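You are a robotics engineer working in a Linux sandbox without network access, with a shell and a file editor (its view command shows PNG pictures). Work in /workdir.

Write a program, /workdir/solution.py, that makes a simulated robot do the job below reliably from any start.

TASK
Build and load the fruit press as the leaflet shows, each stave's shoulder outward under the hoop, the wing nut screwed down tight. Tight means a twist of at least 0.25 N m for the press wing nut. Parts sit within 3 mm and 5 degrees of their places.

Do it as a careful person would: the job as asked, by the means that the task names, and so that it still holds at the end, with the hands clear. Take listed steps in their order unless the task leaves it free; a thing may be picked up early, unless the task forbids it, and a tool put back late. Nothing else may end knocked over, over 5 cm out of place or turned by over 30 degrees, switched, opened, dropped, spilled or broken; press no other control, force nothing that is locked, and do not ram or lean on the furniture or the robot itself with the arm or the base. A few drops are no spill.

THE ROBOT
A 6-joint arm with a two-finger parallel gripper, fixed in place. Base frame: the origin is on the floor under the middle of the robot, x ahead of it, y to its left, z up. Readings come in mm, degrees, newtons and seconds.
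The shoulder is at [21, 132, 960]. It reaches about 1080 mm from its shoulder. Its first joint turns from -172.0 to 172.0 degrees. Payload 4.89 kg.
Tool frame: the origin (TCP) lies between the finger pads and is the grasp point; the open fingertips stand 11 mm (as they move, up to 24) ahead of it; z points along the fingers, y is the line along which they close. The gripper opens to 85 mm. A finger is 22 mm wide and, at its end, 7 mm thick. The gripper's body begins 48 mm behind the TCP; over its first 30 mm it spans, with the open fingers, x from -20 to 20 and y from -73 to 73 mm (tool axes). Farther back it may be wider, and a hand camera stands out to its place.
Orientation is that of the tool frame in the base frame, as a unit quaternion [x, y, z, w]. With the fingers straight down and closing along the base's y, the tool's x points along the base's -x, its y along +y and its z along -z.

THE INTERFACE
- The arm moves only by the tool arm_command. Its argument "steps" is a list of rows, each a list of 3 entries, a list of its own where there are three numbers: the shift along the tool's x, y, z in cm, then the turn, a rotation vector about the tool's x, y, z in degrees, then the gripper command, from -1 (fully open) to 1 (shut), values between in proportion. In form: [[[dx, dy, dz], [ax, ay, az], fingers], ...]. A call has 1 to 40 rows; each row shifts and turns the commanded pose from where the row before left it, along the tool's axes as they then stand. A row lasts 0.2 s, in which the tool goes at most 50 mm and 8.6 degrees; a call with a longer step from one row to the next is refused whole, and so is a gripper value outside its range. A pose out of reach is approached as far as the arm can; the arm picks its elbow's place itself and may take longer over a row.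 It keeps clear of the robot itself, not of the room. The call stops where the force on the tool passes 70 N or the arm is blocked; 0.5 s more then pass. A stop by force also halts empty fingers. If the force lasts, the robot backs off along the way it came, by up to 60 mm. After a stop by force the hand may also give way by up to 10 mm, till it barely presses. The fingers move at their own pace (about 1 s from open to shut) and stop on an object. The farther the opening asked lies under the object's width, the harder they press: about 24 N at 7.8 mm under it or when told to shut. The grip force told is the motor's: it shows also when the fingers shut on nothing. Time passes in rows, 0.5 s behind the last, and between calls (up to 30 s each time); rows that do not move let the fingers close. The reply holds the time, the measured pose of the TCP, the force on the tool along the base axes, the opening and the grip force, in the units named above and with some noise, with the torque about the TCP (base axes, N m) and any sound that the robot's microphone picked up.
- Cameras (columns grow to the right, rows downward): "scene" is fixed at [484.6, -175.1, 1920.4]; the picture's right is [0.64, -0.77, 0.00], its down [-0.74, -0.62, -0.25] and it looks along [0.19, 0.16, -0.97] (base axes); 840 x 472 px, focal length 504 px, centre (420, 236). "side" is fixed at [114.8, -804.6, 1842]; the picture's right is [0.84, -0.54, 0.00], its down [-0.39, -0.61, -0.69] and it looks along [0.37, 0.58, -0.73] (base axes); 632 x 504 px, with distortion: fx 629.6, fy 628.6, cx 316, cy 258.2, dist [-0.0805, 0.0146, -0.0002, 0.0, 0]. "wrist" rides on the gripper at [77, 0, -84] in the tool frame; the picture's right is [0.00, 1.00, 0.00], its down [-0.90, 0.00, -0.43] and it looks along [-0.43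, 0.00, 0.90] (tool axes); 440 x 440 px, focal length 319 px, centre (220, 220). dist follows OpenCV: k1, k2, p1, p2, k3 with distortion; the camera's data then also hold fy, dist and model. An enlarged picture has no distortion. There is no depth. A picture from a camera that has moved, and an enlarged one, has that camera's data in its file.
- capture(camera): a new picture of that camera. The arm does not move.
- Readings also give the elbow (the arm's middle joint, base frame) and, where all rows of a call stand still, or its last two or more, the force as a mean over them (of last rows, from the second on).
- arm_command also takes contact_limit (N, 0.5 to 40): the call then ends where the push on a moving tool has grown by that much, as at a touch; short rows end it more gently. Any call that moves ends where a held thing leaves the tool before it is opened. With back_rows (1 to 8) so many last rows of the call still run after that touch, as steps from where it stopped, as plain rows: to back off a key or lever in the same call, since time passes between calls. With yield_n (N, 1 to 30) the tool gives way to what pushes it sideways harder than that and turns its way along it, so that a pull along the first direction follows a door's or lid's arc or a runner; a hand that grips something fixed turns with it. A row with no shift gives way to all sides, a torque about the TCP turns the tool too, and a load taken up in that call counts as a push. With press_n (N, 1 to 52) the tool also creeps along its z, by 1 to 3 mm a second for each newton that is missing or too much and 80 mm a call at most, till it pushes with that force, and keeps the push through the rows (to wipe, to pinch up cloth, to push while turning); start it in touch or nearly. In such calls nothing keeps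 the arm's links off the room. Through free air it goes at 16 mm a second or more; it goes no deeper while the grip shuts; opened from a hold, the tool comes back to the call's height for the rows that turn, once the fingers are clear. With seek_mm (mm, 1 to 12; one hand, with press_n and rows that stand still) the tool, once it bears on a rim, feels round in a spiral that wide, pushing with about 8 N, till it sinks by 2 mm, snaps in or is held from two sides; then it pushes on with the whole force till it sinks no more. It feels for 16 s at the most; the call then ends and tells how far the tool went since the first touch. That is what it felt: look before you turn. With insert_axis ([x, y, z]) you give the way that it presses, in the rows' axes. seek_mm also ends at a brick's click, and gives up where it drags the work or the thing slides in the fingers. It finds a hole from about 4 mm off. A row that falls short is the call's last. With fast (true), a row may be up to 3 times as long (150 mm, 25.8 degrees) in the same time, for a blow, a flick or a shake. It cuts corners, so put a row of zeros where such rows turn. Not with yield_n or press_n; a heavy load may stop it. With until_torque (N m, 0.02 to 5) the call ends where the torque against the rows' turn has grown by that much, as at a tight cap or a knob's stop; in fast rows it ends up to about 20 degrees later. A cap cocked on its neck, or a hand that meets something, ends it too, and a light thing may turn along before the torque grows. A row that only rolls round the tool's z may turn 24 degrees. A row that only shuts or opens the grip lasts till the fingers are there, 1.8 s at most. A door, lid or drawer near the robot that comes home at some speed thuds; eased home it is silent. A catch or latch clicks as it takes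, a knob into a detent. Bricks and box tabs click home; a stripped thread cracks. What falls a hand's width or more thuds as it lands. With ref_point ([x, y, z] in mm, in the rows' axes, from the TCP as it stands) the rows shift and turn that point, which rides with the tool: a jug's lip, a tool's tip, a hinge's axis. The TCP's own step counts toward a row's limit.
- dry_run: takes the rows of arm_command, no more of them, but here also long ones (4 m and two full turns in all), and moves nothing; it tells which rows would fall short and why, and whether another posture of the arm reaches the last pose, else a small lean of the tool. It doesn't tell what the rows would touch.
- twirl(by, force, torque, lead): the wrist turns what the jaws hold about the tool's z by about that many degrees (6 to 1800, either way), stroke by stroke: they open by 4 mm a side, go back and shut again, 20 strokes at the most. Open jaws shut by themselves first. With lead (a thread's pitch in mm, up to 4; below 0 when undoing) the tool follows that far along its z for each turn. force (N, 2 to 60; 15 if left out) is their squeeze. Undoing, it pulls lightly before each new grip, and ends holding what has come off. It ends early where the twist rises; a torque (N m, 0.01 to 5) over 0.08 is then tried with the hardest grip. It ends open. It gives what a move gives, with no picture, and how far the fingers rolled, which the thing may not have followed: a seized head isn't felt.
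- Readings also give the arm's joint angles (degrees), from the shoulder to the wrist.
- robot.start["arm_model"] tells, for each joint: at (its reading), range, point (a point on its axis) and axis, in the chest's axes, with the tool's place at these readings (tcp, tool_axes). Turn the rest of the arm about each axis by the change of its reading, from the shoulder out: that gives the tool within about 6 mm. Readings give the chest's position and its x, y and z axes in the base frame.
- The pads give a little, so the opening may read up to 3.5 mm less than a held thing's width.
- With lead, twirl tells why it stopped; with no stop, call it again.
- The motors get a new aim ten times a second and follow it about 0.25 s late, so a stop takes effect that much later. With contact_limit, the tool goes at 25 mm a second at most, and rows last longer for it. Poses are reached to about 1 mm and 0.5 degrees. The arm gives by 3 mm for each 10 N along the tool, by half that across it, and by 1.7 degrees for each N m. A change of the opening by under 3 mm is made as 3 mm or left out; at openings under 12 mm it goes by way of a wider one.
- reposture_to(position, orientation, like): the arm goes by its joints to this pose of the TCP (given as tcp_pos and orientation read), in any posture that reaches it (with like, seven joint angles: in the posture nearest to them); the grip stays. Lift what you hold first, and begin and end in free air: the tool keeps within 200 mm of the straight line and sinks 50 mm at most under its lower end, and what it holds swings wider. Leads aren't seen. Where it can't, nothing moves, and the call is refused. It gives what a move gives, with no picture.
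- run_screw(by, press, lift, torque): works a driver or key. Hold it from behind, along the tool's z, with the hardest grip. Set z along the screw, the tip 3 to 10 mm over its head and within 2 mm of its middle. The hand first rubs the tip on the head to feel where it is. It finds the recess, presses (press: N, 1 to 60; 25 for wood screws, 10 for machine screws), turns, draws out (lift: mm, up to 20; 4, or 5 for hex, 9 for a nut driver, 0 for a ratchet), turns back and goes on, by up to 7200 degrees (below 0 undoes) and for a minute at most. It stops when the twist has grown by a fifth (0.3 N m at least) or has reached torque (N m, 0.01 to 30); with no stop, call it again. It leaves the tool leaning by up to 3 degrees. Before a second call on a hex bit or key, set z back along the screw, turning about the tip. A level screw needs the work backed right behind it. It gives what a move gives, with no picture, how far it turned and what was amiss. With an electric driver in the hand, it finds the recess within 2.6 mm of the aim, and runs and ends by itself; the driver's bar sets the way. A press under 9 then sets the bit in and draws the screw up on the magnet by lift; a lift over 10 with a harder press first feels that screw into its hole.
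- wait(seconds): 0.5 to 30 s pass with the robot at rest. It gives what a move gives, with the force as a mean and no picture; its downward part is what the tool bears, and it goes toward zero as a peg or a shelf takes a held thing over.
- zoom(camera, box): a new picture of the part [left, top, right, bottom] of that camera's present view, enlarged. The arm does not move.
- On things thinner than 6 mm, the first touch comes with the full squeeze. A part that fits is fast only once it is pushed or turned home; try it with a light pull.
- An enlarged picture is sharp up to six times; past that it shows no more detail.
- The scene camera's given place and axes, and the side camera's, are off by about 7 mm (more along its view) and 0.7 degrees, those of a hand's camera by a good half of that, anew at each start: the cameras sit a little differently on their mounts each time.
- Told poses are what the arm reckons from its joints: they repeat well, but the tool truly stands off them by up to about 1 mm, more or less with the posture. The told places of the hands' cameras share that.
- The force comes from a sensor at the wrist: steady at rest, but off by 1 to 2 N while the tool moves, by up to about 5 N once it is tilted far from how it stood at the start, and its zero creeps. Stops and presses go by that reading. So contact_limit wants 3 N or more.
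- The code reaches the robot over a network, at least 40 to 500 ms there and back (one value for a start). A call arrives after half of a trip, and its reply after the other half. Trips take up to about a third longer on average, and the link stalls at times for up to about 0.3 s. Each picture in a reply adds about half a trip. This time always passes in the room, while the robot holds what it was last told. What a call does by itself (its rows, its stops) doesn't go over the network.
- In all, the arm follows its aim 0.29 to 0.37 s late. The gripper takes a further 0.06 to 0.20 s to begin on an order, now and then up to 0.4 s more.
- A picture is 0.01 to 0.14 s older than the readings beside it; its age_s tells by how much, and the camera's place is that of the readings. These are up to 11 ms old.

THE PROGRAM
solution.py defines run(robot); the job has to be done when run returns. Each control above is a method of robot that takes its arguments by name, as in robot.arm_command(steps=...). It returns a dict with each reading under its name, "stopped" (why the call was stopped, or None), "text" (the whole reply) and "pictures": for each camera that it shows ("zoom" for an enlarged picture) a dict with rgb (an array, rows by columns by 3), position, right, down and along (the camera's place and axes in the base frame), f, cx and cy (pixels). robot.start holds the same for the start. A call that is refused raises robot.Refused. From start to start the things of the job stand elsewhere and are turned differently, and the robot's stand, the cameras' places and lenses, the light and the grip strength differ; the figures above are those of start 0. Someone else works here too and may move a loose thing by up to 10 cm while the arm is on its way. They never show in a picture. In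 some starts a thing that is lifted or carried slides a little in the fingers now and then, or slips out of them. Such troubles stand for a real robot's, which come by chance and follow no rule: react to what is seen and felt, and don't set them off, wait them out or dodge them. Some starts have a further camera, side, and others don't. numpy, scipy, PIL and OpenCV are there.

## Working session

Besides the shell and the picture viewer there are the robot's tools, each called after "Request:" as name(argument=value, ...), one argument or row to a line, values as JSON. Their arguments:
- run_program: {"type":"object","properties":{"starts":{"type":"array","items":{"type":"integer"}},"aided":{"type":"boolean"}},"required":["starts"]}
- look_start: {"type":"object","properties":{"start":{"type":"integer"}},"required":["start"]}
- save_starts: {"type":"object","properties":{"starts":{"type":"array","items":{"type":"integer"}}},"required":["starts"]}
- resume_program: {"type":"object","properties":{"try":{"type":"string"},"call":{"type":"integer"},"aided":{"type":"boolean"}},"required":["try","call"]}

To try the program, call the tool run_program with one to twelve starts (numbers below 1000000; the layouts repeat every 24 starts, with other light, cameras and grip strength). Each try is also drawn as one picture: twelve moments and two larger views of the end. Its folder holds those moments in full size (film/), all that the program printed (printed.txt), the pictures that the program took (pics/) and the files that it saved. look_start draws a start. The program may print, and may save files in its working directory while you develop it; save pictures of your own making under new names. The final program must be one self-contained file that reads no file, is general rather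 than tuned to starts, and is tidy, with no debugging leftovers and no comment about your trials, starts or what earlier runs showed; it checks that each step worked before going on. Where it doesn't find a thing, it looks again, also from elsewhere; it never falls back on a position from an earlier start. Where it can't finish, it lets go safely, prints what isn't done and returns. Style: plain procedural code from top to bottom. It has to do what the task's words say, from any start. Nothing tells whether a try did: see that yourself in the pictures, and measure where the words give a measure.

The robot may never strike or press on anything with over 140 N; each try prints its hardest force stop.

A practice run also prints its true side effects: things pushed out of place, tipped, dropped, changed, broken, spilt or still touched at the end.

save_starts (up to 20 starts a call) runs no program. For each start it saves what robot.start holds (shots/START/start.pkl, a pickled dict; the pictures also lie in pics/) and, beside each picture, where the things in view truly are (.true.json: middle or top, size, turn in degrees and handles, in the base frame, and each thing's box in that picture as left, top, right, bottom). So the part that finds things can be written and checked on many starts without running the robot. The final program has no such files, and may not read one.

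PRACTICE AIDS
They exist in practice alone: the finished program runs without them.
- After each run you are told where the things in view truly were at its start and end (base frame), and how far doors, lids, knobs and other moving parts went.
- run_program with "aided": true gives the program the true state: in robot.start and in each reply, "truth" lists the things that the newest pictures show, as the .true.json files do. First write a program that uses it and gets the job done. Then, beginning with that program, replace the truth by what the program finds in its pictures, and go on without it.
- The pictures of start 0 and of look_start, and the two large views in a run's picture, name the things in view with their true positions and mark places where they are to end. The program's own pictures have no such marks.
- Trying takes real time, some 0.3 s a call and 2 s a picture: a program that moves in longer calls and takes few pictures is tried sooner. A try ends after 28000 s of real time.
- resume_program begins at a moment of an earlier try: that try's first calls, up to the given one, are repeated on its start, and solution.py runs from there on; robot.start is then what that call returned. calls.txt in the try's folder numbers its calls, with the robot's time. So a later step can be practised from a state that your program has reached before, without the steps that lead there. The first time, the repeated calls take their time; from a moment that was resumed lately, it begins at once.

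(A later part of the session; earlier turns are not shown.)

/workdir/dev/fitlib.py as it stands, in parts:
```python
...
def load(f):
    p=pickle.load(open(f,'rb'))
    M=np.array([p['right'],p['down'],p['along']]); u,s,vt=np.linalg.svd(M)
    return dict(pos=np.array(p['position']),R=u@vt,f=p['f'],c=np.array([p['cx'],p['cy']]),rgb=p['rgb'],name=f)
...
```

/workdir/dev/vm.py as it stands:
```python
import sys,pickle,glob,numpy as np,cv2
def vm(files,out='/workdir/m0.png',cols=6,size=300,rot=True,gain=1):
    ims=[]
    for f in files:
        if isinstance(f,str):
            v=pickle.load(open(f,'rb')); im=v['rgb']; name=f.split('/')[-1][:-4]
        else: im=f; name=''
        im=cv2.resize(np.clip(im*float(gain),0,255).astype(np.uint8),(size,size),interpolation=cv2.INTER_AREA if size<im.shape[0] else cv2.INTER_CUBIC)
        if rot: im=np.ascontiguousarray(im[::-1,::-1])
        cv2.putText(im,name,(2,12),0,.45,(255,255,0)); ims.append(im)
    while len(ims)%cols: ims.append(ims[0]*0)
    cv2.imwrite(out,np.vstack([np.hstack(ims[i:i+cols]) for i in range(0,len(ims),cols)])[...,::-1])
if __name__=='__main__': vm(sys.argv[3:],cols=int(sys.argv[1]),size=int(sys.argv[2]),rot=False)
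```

Request:
run_program(
  starts=[24,26,27],
  aided=true,
)

```text
start 24: the program ran to its end; ended at 544 s after 232 calls; force stops 0; side effects: none; picture: runs/015_start24/film.png
truly, at the start (base frame, mm): oak stave middle [899.0, -43.0, 792.0], turned -165.0 degrees; oak stave middle [1042.0, 223.0, 792.0], turned 26.0 degrees; oak stave middle [627.0, 238.0, 792.0], turned -121.0 degrees; oak stave middle [741.0, 394.0, 792.0], turned -116.0 degrees; oak stave middle [951.0, 198.0, 792.0], turned -75.0 degrees; oak stave middle [685.0, 235.0, 792.0], turned 98.0 degrees; oak stave middle [599.0, 295.0, 792.0], turned -109.0 degrees; oak stave middle [890.0, 425.0, 792.0], turned -161.0 degrees; oak stave middle [589.0, 352.0, 792.0], turned 65.0 degrees; oak stave middle [948.0, -17.0, 792.0], turned 33.0 degrees; pulp bundle middle [624.0, 27.0, 771.0], turned 57.0 degrees; half-moon board middle [698.0, 309.0, 747.0], turned -98.0 degrees; pulp bundle middle [655.0, 130.0, 771.0], turned 116.0 degrees; half-moon board middle [669.0, 455.0, 747.0], turned -172.0 degrees; press block middle [616.0, -421.0, 751.0], turned 158.0 degrees; press block middle [599.0, -81.0, 751.0], turned 13.0 degrees
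truly, at the end (base frame, mm): oak stave middle [614.0, 115.0, 793.0], turned 0.0 degrees; oak stave middle [1042.0, 223.0, 792.0], turned 26.0 degrees; oak stave middle [627.0, 238.0, 792.0], turned -121.0 degrees; oak stave middle [741.0, 394.0, 792.0], turned -116.0 degrees; oak stave middle [951.0, 198.0, 792.0], turned -75.0 degrees; oak stave middle [685.0, 235.0, 792.0], turned 98.0 degrees; oak stave middle [599.0, 295.0, 792.0], turned -109.0 degrees; oak stave middle [890.0, 425.0, 792.0], turned -161.0 degrees; oak stave middle [589.0, 352.0, 792.0], turned 65.0 degrees; oak stave middle [948.0, -17.0, 792.0], turned 33.0 degrees; pulp bundle middle [757.0, -21.0, 813.0], turned 90.0 degrees; half-moon board middle [698.0, 309.0, 747.0], turned -98.0 degrees; pulp bundle middle [760.0, -79.0, 813.0], turned -90.0 degrees; half-moon board middle [669.0, 455.0, 747.0], turned -172.0 degrees; press block middle [616.0, -421.0, 751.0], turned 158.0 degrees; press block middle [615.0, -555.0, 751.0], turned 0.0 degrees
Not done: the pulp bundles, the boards, the staves, the hoop, the lower blocks, the upper blocks, the wing nut.

start 26: the program ran to its end; ended at 2230 s after 843 calls; force stops 0; side effects: none; picture: runs/015_start26/film.png
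truly, at the start (base frame, mm): oak stave middle [695.0, 253.0, 792.0], turned -61.0 degrees; oak stave middle [646.0, 65.0, 792.0], turned -177.0 degrees; oak stave middle [940.0, 337.0, 792.0], turned -91.0 degrees; oak stave middle [877.0, 52.0, 792.0], turned -171.0 degrees; oak stave middle [805.0, 442.0, 792.0], turned -174.0 degrees; oak stave middle [628.0, 252.0, 792.0], turned -71.0 degrees; oak stave middle [941.0, 289.0, 792.0], turned 137.0 degrees; oak stave middle [906.0, -63.0, 792.0], turned 171.0 degrees; oak stave middle [845.0, 127.0, 792.0], turned 162.0 degrees; oak stave middle [864.0, 420.0, 792.0], turned -105.0 degrees; pulp bundle middle [593.0, 2.0, 771.0], turned -98.0 degrees; half-moon board middle [629.0, 349.0, 747.0], turned -93.0 degrees; pulp bundle middle [665.0, 183.0, 771.0], turned 93.0 degrees; half-moon board middle [649.0, 500.0, 747.0], turned 153.0 degrees; press block middle [774.0, -178.0, 751.0], turned 145.0 degrees; press block middle [580.0, -398.0, 751.0], turned 59.0 degrees
truly, at the end (base frame, mm): oak stave middle [699.0, -19.0, 835.0], turned -162.0 degrees; oak stave middle [723.0, 52.0, 834.0], turned 126.0 degrees; oak stave middle [798.0, 52.0, 834.0], turned 54.0 degrees; oak stave middle [760.0, -64.0, 834.0], turned -90.0 degrees; oak stave middle [821.0, -19.0, 834.0], turned -18.0 degrees; oak stave middle [699.0, 20.0, 835.0], turned 162.0 degrees; oak stave middle [821.0, 20.0, 834.0], turned 18.0 degrees; oak stave middle [797.0, -51.0, 834.0], turned -54.0 degrees; oak stave middle [723.0, -51.0, 834.0], turned -126.0 degrees; oak stave middle [760.0, 64.0, 834.0], turned 90.0 degrees; pulp bundle middle [761.0, 30.0, 813.0], turned 89.0 degrees; half-moon board middle [760.0, 31.0, 851.0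], turned 91.0 degrees; pulp bundle middle [761.0, -31.0, 813.0], turned -91.0 degrees; half-moon board middle [761.0, -30.0, 851.0], turned -89.0 degrees; press block middle [760.0, -21.0, 891.0], turned 180.0 degrees; press block middle [761.0, 21.0, 891.0], turned 180.0 degrees
The press is built and tight.

start 27: the program ran to its end; ended at 999 s after 396 calls; force stops 0; side effects: fp stave2 on the floor; picture: runs/015_start27/film.png
truly, at the start (base frame, mm): oak stave middle [804.0, 394.0, 792.0], turned -142.0 degrees; oak stave middle [757.0, -61.0, 792.0], turned 126.0 degrees; oak stave middle [483.0, 59.0, 792.0], turned 162.0 degrees; oak stave middle [816.0, 307.0, 792.0], turned 6.0 degrees; oak stave middle [650.0, 360.0, 792.0], turned 171.0 degrees; oak stave middle [488.0, 414.0, 792.0], turned 70.0 degrees; oak stave middle [614.0, 431.0, 792.0], turned -122.0 degrees; oak stave middle [530.0, 25.0, 792.0], turned 116.0 degrees; oak stave middle [710.0, 127.0, 792.0], turned 45.0 degrees; oak stave middle [773.0, 121.0, 792.0], turned 10.0 degrees; pulp bundle middle [569.0, -141.0, 771.0], turned -173.0 degrees; half-moon board middle [587.0, 313.0, 747.0], turned 15.0 degrees; pulp bundle middle [661.0, 564.0, 771.0], turned 119.0 degrees; half-moon board middle [896.0, 440.0, 747.0], turned 76.0 degrees; press block middle [744.0, -118.0, 751.0], turned -18.0 degrees; press block middle [602.0, -474.0, 751.0], turned -23.0 degrees
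truly, at the end (base frame, mm): oak stave middle [559.0, 496.0, 793.0], turned 0.0 degrees; oak stave middle [715.0, -221.0, 793.0], turned 0.0 degrees; oak stave middle [469.0, 70.0, 7.0], turned 145.0 degrees; oak stave middle [816.0, 307.0, 792.0], turned 6.0 degrees; oak stave middle [650.0, 360.0, 792.0], turned 171.0 degrees; oak stave middle [488.0, 414.0, 792.0], turned 70.0 degrees; oak stave middle [665.0, 515.0, 793.0], turned 0.0 degrees; oak stave middle [498.0, 88.0, 747.0], turned -57.0 degrees; oak stave middle [580.0, 190.0, 793.0], turned 0.0 degrees; oak stave middle [773.0, 121.0, 792.0], turned 10.0 degrees; pulp bundle middle [661.0, 29.0, 813.0], turned 88.0 degrees; half-moon board middle [661.0, -31.0, 851.0], turned -89.0 degrees; pulp bundle middle [660.0, -30.0, 813.0], turned -91.0 degrees; half-moon board middle [662.0, 32.0, 851.0], turned 89.0 degrees; press block middle [744.0, -118.0, 751.0], turned -18.0 degrees; press block middle [602.0, -474.0, 751.0], turned -23.0 degrees
Not done: the boards, the staves, the hoop, the lower blocks, the upper blocks, the wing nut.
```

```bash
cd /workdir; ./lg 015_start24 'CHECK|TAKE|make|STEP|!!|fallen|aside' 150 | head -30; echo; ./lg 015_start26 'CHECK False|TAKE F|make|STEP|!!|fallen|aside|USED|nut|tight|screw|surv' 170 | head -40
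```

```text
#51 TAKE True pulp bundle [653.9 130.6 739.2][116. 0.1 0.] s0.92 grip [-2.2 33.1 67.6][-90. -15. -180.] w37 o59 c3.0 -> 1 w 37.2
#62 CHECK True pulp bundle [0. -0.3 -0.4][-0.1 0.2 0.] s0.92
#71 TAKE True pulp bundle [623.3 27.2 740.][56.7 0.1 0.1] s0.94 grip [-2.2 33.1 67.6][-90. -15. -180.] w37 o59 c6.3 -> 0 w 37.2
#83 CHECK False pulp bundle [0.4 3. -0.5][0.1 -0.5 0.] s0.87
#91 make_way 5s stave [898.8 -43. 739.7][-164.6 -0. -0.1] s0.95 True
#96 TAKE True stave [898.8 -43. 739.7][-164.6 -0. -0.1] s0.95 grip [-1.8 -0. 108.][-90. 0. -180.] w10 o32 c5.9 -> [614.3 115.4 739.8][0. 0. 0.] w 10.0
#111 make_way 4s block [598.4 -80.5 738.6][13.3 -0.1 0.] s0.93 True
#116 TAKE True block [598.4 -80.5 738.6][13.3 -0.1 0.] s0.93 grip [0. 0. 35.3][180. 0. 180.] w22 o44 c7.1 -> [614.3 -554.6 739.8][0. 0. 0.] w 22.0
#127 make_way 2s pulp bundle [756.4 -20.2 782.][90.2 -0. -0.1] s0.83 False
#203 make_way 1s pulp bundle [756.6 -21.1 781.9][90.6 1.1 -0.8] s0.86 False
#231 make_way 2s pulp bundle [756.7 -19.6 781.9][90.4 -0.7 -0.8] s0.84 False
#231 STEP the pulp bundles False

#42 survey 16s  ba47 sp0 le68 ra88 pu89 bo89 pu90 bo90 st93 st96 st95 st92 st94 st86 st95 st88 st88 st92 bl92 bl93 bl88 bl93 wi90 ho59
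#53 !! stopped in row 4: the held thing left the tool; the commanded pose is now the measured one {'heard': 'thud'} [698.0, 184.0, 928.5] w 22.9
#56 put_aside None
#87 survey 14s  ba47 sp0 le68 ra88 pu90 bo93 pu90 bo92 st95 st93 st97 st84 st96 st95 st95 st88 st94 st93 bl96 bl94 bl89 bl93 wi90 ho59
#87 look_for_fallen None
#100 held 0.41>0.93 [-1. -2.4 -0.8][-3.1 -0. -0.3] w 36.3 (([-0.8, -1.7, 0.9]), 1) USED
#112 make_way 7s pulp bundle [593.1 2.7 739.8][-98.2 0.1 -0.] s0.92 True
#144 STEP the pulp bundles True
#154 !! stopped in row 7: the held thing left the tool; the commanded pose is now the measured one [633.9, 469.0, 845.9] w 17.2
#157 put_aside None
#196 survey 12s  ba47 sp0 le68 ra88 bo95 bo93 st94 st94 st94 st95 st89 st96 st88 st59 st93 st91 bl95 bl93 bl91 bl92 wi90 ho60
#196 look_for_fallen None
#208 held 0.27>0.75 [-2.9 -0.5 3.2][1. 0.5 5.1] w 34.9 (([-3.8, 9.5, 3.4]), 7) USED
#216 CHECK False board [0.1 1.2 -1.3][-4.6 0.2 -0.2] s0.64
#228 held 0.44>0.94 [-0.3 2.8 -0.5][1. -0.3 2.] w 39.9 (([-0.4, 2.9, 0.3]), 0) USED
#256 STEP the boards True
#298 !! stopped in row 6: the held thing left the tool; the commanded pose is now the measured one [862.1, 424.1, 928.7] w 0.0
#305 look_for_fallen None
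#432 make_way 1s block [774.2 -177.5 738.6][-34.8 0.1 -0.4] s0.87 True
#448 make_way 0s stave [913.9 434.3 744.8][95.4 -86.2 69.4] s0.94 False
#472 survey 14s  ba47 sp0 le68 ra88 bl97 bl90 bl91 bl88 wi88 ho73 st85
#476 make_way 0s stave [913.8 434.4 744.7][96.1 -86.1 68.6] s0.95 False
#500 survey 13s  ba47 sp0 le68 ra88 bl92 bl91 bl94 bl88 bl51 wi91 ho61 st85
#504 make_way 0s stave [913.7 435.1 743.7][-114.8 -75.8 -80.8] s0.88 False
#528 survey 13s  ba47 sp0 le68 ra88 bl95 bl94 bl92 bl89 wi89 ho58 st74
#532 make_way 0s stave [913.4 434.3 744.9][93.9 -85.6 70.7] s0.94 False
#556 survey 13s  ba47 sp0 le68 ra88 bl96 bl92 bl88 bl90 wi88 ho75 st70
#560 make_way 1s stave [1012. 408.2 744.9][-124.4 86.1 70.2] s0.79 True
#568 held 0.54>0.97 [8.9 -0.2 -0.8][-0.1 -6.4 -0.1] w 30.0 (([2.1, -0.5, -0.5]), 178) USED
#571 !! {'heard': 'thud'} [681.7, 465.0, 845.7] w 36.8
#580 make_way 0s stave [584.3 466. 747.6][-87.6 78.6 -86.6] s0.92 True
#616 STEP the staves True
#636 STEP the hoop True
#648 held 0.48>0.88 [-0.9 0.7 1.6][-0.8 1.2 -0.1] w 22.1 [] USED
#676 STEP the lower blocks True
#709 held 0.52>0.79 [2.4 -0.3 2.2][-0.5 -1.3 0.] w 22.1 (([0.5, -1. , 0.5]), 0) USED
#717 CHECK False block [-2.2 -0.2 -0.8][0.3 -0.3 -0.5] s0.89
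#735 STEP the upper blocks True
#744 TAKE True wing nut [659.6 -276.1 739.9][-10.1 0. -0.] s0.91 grip [0. -0. 34.1][-180. 0. -180.] w36 o58 c1.3 -> 0 w 35.9
#745 !! stopped in row 7: the held thing left the tool; the commanded pose is now the measured one {'heard': 'thud'} [659.2, -276.1, 853.7] w 2.1
```

```bash
cd /workdir && ./lg 015_start26 . 330 | tail -9; echo; ./lg 015_start27 'CHECK False|TAKE|make|STEP|!!|fallen|aside|USED|nut|tight|screw|surv' 170 | head -40
```

```text
#756 inspect 0s [659. -277.] [754, 756] wi91 
#761 TAKE True wing nut [658.7 -276.9 740.4][-12.3 -0. -0.1] s0.91 grip [0. -0. 34.1][-180. 0. -180.] w36 o58 c1.3 -> 0 w 35.9
#764 held 0.73>0.88 [-1. 0.5 0.2][0.3 0.8 -0.] w 35.9 [] 
#766 lower h0.5 [0.3 0.3 0.5][0.1 0.3 0.2] F [-0.8 -0.2 -2.3]
[946.6 0.07]#769 start_nut True
[946.2 0.06][945.5 0.05][944.7 0.06][943.8 0.06][943.0 0.07][942.1 0.06][941.0 0.07][939.3 0.05][938.7 0.04][937.7 0.05][937.9 -0.07]#840 tighten True 937.6 [0.08, 0.15, 0.43]
#842 screw_down True
#842 STEP the wing nut True
#843 END cpu 182

#42 survey 21s short ['board'] ba47 sp0 le65 ra81 pu93 pu87 bo85 st89 st78 st82 st85 st84 st82 st92 st88 st82 st87 bl89 bl87 bl89 bl82 wi86 ho61
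#51 TAKE True pulp bundle [660.1 563.7 739.8][119.2 0.3 0.1] s0.92 grip [-2.2 33.1 67.6][90. 15. 180.] w37 o59 c3.0 -> 1 w 37.6
#55 held 0.36>0.80 [0.1 -0. 0.6][-4.3 -1.1 1.7] w 36.8 (([-0.7, -1.5, 1.5]), 1) USED
#72 TAKE True pulp bundle [568.3 -140.4 740.1][-173.8 -0.4 0.1] s0.87 grip [-2.2 33.1 67.6][90. 15. 180.] w37 o59 c6.3 -> 0 w 38.0
#75 held 0.35>0.85 [-1. 1.6 -0.9][-1.8 0.1 1.2] w 37.2 (([-1.1, 0. , -0.3]), 1) USED
#83 STEP the pulp bundles True
#94 TAKE False board [587.1 313.6 740.3][14.7 0. 0.] s0.89 grip [-2.1 -34. 25.8][-90. 15. -180.] w40 o62 c3.2 -> 0 w 62.4
#106 make_way 18s stave [613.8 431.4 739.4][-123.2 -0. -0.3] s0.89 True
#111 TAKE True stave [613.8 431.4 739.4][-123.2 -0. -0.3] s0.89 grip [-1.8 -0. 108.][-90. 0. 180.] w10 o32 c4.4 -> [665. 515.1 739.9][0. 0. 0.] w 10.0
#129 TAKE False board [577.5 396.6 740.8][14.9 0. 0.] s0.88 grip [-2.1 39.2 24.4][-90. -45. -180.] w40 o54 c8.5 -> 0 w 54.8
#133 make_way 19s board [581.1 374.3 738.8][17. 1.9 -0.1] s0.52 True
#140 TAKE False board [581.1 374.3 738.8][17. 1.9 -0.1] s0.52 grip [-2.1 28. 28.2][90. -15. -180.] w40 o62 c7.1 -> [525. 265.1 739.9][0. 0. 0.] w 62.8
#153 TAKE True board [580.1 336. 740.7][-16.7 -0.1 0.] s0.88 grip [-2.1 -34. 25.4][-90. 15. -180.] w40 o62 c3.2 -> 1 w 40.0
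#156 held 0.22>0.73 [-0.7 0.1 -2.3][1.2 -0.7 0.8] w 40.0 (([-1.1, 0.6, -1.2]), 0) USED
#188 survey 13s  ba47 sp0 le65 ra81 bo75 st84 st86 st88 st84 st79 st91 st82 st82 st91 st86 bl89 bl91 bl82 bl81 wi89 ho62
#196 make_way 12s stave [803.6 394.1 739.6][-140.8 -0.4 -0.3] s0.91 True
#201 TAKE True stave [803.6 394.1 739.6][-140.8 -0.4 -0.3] s0.91 grip [-1.8 -0. 108.][-90. 0. 180.] w10 o32 c5.5 -> [560. 495.1 739.9][0. 0. 0.] w 10.0
#217 TAKE True board [896. 440.2 741.][75.5 -0.2 -0.4] s0.91 grip [-2.1 34. 25.4][90. 15. 180.] w40 o62 c8.3 -> 0 w 40.4
#220 held 0.18>0.62 [-1. 1.1 -2.1][-1.2 -0.4 0.1] w 40.4 (([-0.2, -0.9, -1.4]), 0) USED
#228 CHECK False board [0.8 -2.2 -0.3][-1.6 0.8 0.6] s0.78
#236 make_way 9s stave [757.2 -61.4 739.7][127.4 -0.1 -0.1] s0.81 True
#241 TAKE True stave [757.2 -61.4 739.7][127.4 -0.1 -0.1] s0.81 grip [-1.8 0. 108.][-90. 0. -180.] w10 o32 c4.9 -> [715. -219.9 739.9][0. 0. 0.] w 10.0
#257 make_way 9s stave [710. 127.1 740.7][45. -0. 0.] s0.89 True
#262 TAKE True stave [710. 127.1 740.7][45. -0. 0.] s0.89 grip [-1.8 0. 108.][-90. 0. 180.] w10 o32 c4.7 -> [580. 190.1 739.9][0. 0. 0.] w 10.0
#265 held 0.72>0.98 [-0.6 -0. -1.2][-0.4 -0. 0.6] w 10.0 (([-0.8, -0.5, 0.4]), 0) USED
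#277 make_way 9s stave [531. 25.3 739.9][115.9 0. -0.1] s0.87 True
#282 TAKE True stave [531. 25.3 739.9][115.9 0. -0.1] s0.87 grip [-1.8 0. 108.][-90. 0. -180.] w10 o32 c5.5 -> [515. 285.1 739.9][0. 0. 0.] w 10.0
#284 !! stopped in row 10: the held thing left the tool; the commanded pose is now the measured one {'heard': 'thud'} [537.5, 61.7, 968.0] w 0.0
#285 !! {'heard': 'thud, thud'} [537.2, 61.7, 1018.3] w 0.0
#323 survey 21s short ['board'] ba47 sp0 le65 ra81 st89 st83 st84 st92 st85 st84 st86 st87 bl88 bl88 bl88 bl84 wi88 ho62 st89 st62
#323 look_for_fallen None
#347 survey 17s short ['board'] ba47 sp0 le65 ra81 st89 st76 st93 st86 st81 st91 st81 st87 st55 bl83 bl82 bl85 bl89 wi88 ho52 st83
#371 survey 17s short ['board'] ba47 sp0 le65 ra81 st89 st85 st80 st83 st92 st84 st90 st89 bl88 bl86 bl87 bl82 wi87 ho63 st88 st61
#395 survey 20s short ['board'] ba47 sp0 le65 ra81 st83 st84 st76 st84 st88 st84 st50 st82 st77 bl89 bl90 bl84 bl85 wi89 ho69 st90
#395 STEP the boards False
```

View /workdir/runs/015_start27/film.png

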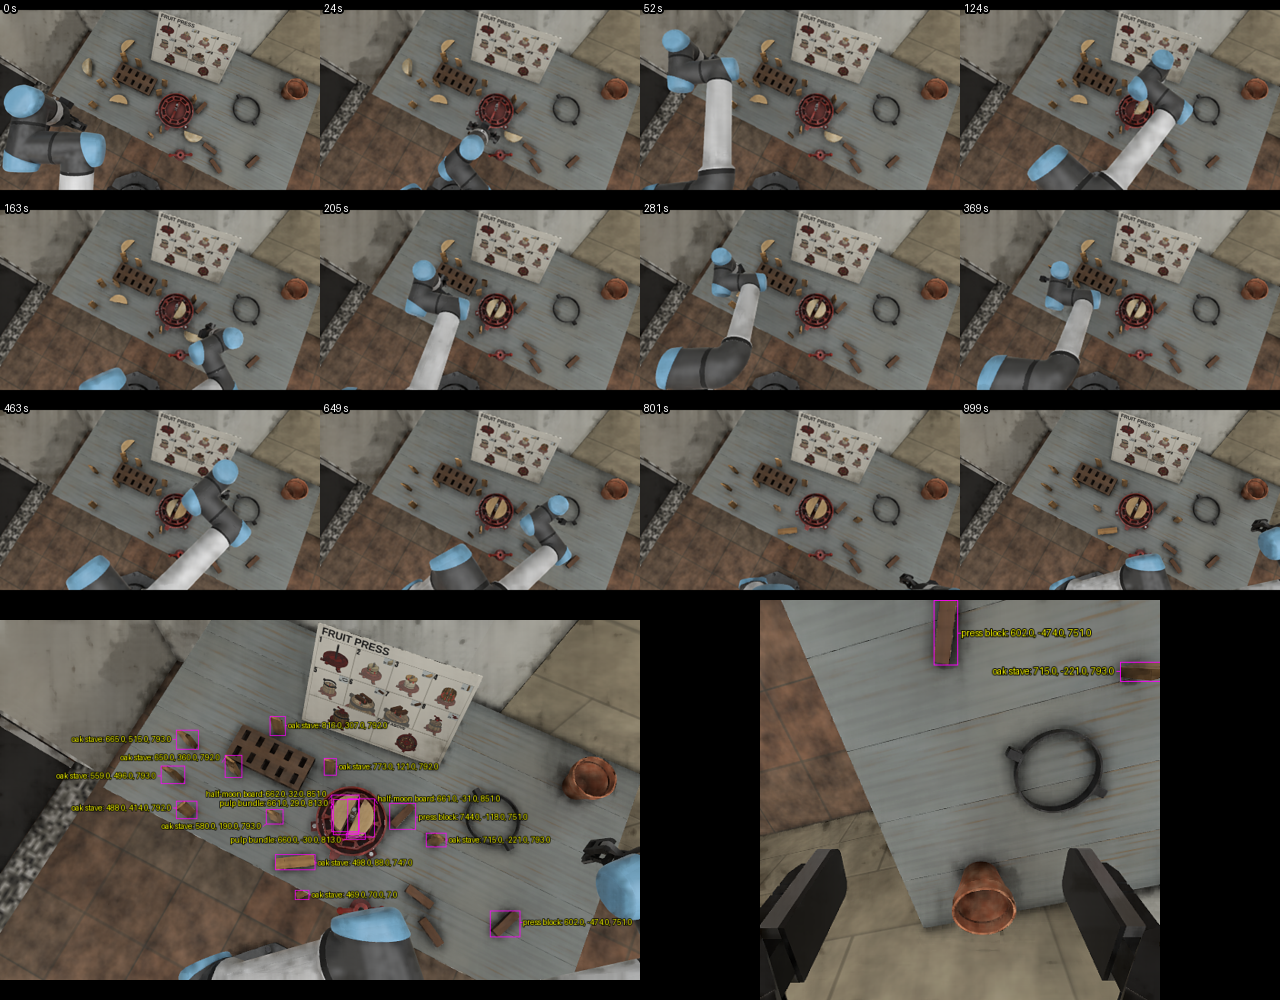

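```bash
cd /workdir && cat > dev/tr.py <<'E'
# changes of the truth through a run
from load import *
d=sorted(glob.glob('/workdir/runs/%s*'%sys.argv[1]))[0]; name=sys.argv[2]; a,b=int(sys.argv[3]),int(sys.argv[4]); seen=set()
for f in sorted(glob.glob(d+'/v*.pkl')):
    n=int(f[-8:-4])
    if n>b: break
    v=pickle.load(open(f,'rb'))
    for t in v['truth'] or []:
        k=(tuple(t['centre']),t['yaw'],t['tilt'])
        if name in t['name'] and k not in seen:
            seen.add(k)
            if n>=a: print(n,*k)
E
cd dev; python tr.py 015_start27 board 0 154; grep -E '^#(9[0-4]|12[4-9]|13[5-9]|140) ' ../runs/015_start27/calls.log | cut -c1-150; python tr.py 015_start26 bundle 45 90;  python tr.py 015_start26 board 150 215; python tr.py 015_start26 stave 297 310;python tr.py 015_start26 stave 556 600
```

```text
2 (587.0, 313.0, 747.0) 15.0 0
2 (896.0, 440.0, 747.0) 76.0 0
96 (578.0, 396.0, 747.0) 15.0 0
131 (581.0, 358.0, 747.0) -13.0 0
142 (580.0, 336.0, 747.0) -16.0 0
#90 arm_ {'steps': 4} t211.5 p[593.8, 280.2, 801.1] F[-0.3, 0.1, -0.7] T[-0.01, -0.05, 0.02] w62.4/0.0  
#91 arm_ {'steps': 8, 'contact_limit': 5} t213.9 p[593.3, 279.7, 766.7] F[-0.1, -0.3, -0.7] T[0.06, -0.03, 0.02] w62.4/0.1  
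#92 arm_ {'steps': 2} t215.9 p[593.4, 279.8, 766.6] F[0.5, -0.1, -1.2] T[0.05, 0.05, 0.03] w0.0/27.5  
#93 arm_ {'steps': 2} t218.3 p[593.5, 279.7, 766.6] F[0.4, -0.1, -1.2] T[0.07, 0.04, 0.03] w62.4/0.1  
#94 arm_ {'steps': 6} t220.3 p[593.7, 279.8, 846.2] F[0.7, -0.2, -1.2] T[0.06, 0.07, 0.03] w62.4/0.1  
#124 capt {'camera': 'wrist'} tNone pNone FNone TNone wNone/None  
#125 arm_ {'steps': 4} t318.4 p[565.6, 433.6, 799.4] F[0.2, 1.6, 2.8] T[0.13, 0.11, -0.06] w54.8/0.1  
#126 arm_ {'steps': 8, 'contact_limit': 5} t321.0 p[565.7, 434.3, 765.5] F[0.4, 1.5, 2.7] T[0.12, 0.13, -0.07] w54.8/0.1  
#127 arm_ {'steps': 2} t323.1 p[564.8, 434.6, 766.1] F[-0.2, 1.5, 2.4] T[0.11, 0.05, -0.03] w0.0/26.9  
#128 arm_ {'steps': 2} t325.2 p[564.8, 434.6, 766.1] F[0.1, 1.5, 2.6] T[0.11, 0.09, -0.06] w54.8/0.0  
#129 arm_ {'steps': 6} t327.2 p[565.3, 434.6, 845.9] F[0.4, 1.5, 2.3] T[0.08, 0.12, -0.11] w54.8/0.1  
#135 capt {'camera': 'wrist'} tNone pNone FNone TNone wNone/None  
#136 arm_ {'steps': 5} t371.2 p[573.3, 401.2, 801.8] F[0.5, 0.2, -0.9] T[0.01, 0.07, 0.05] w62.4/0.0  
#137 arm_ {'steps': 8, 'contact_limit': 5} t373.6 p[571.3, 400.7, 767.2] F[0.6, -0.1, -0.6] T[0.03, 0.08, 0.06] w62.4/0.1  
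#138 arm_ {'steps': 2} t375.9 p[571.2, 400.7, 767.2] F[0.5, -0.2, -0.4] T[0.04, 0.04, 0.04] w0.0/20.0  
#139 arm_ {'steps': 2} t377.8 p[571.2, 400.7, 767.2] F[0.6, -0.1, -0.5] T[0.02, 0.06, 0.05] w62.8/0.1  
#140 arm_ {'steps': 7} t380.2 p[573.8, 401.8, 847.2] F[0.4, 0.3, -1.3] T[0.01, 0.06, 0.03] w62.8/0.0  
56 (663.0, 183.0, 771.0) 96.0 0
157 (650.0, 468.0, 747.0) 146.0 0
208 (770.0, -27.0, 890.0) -75.0 7
214 (772.0, -30.0, 851.0) -75.0 0
301 (963.0, 420.0, 747.0) 165.0 90
568 (702.0, 465.0, 826.0) 179.0 178
574 (636.0, 465.0, 747.0) 179.0 90
588 (637.0, 556.0, 827.0) 11.0 1
594 (636.0, 554.0, 793.0) 11.0 0
```

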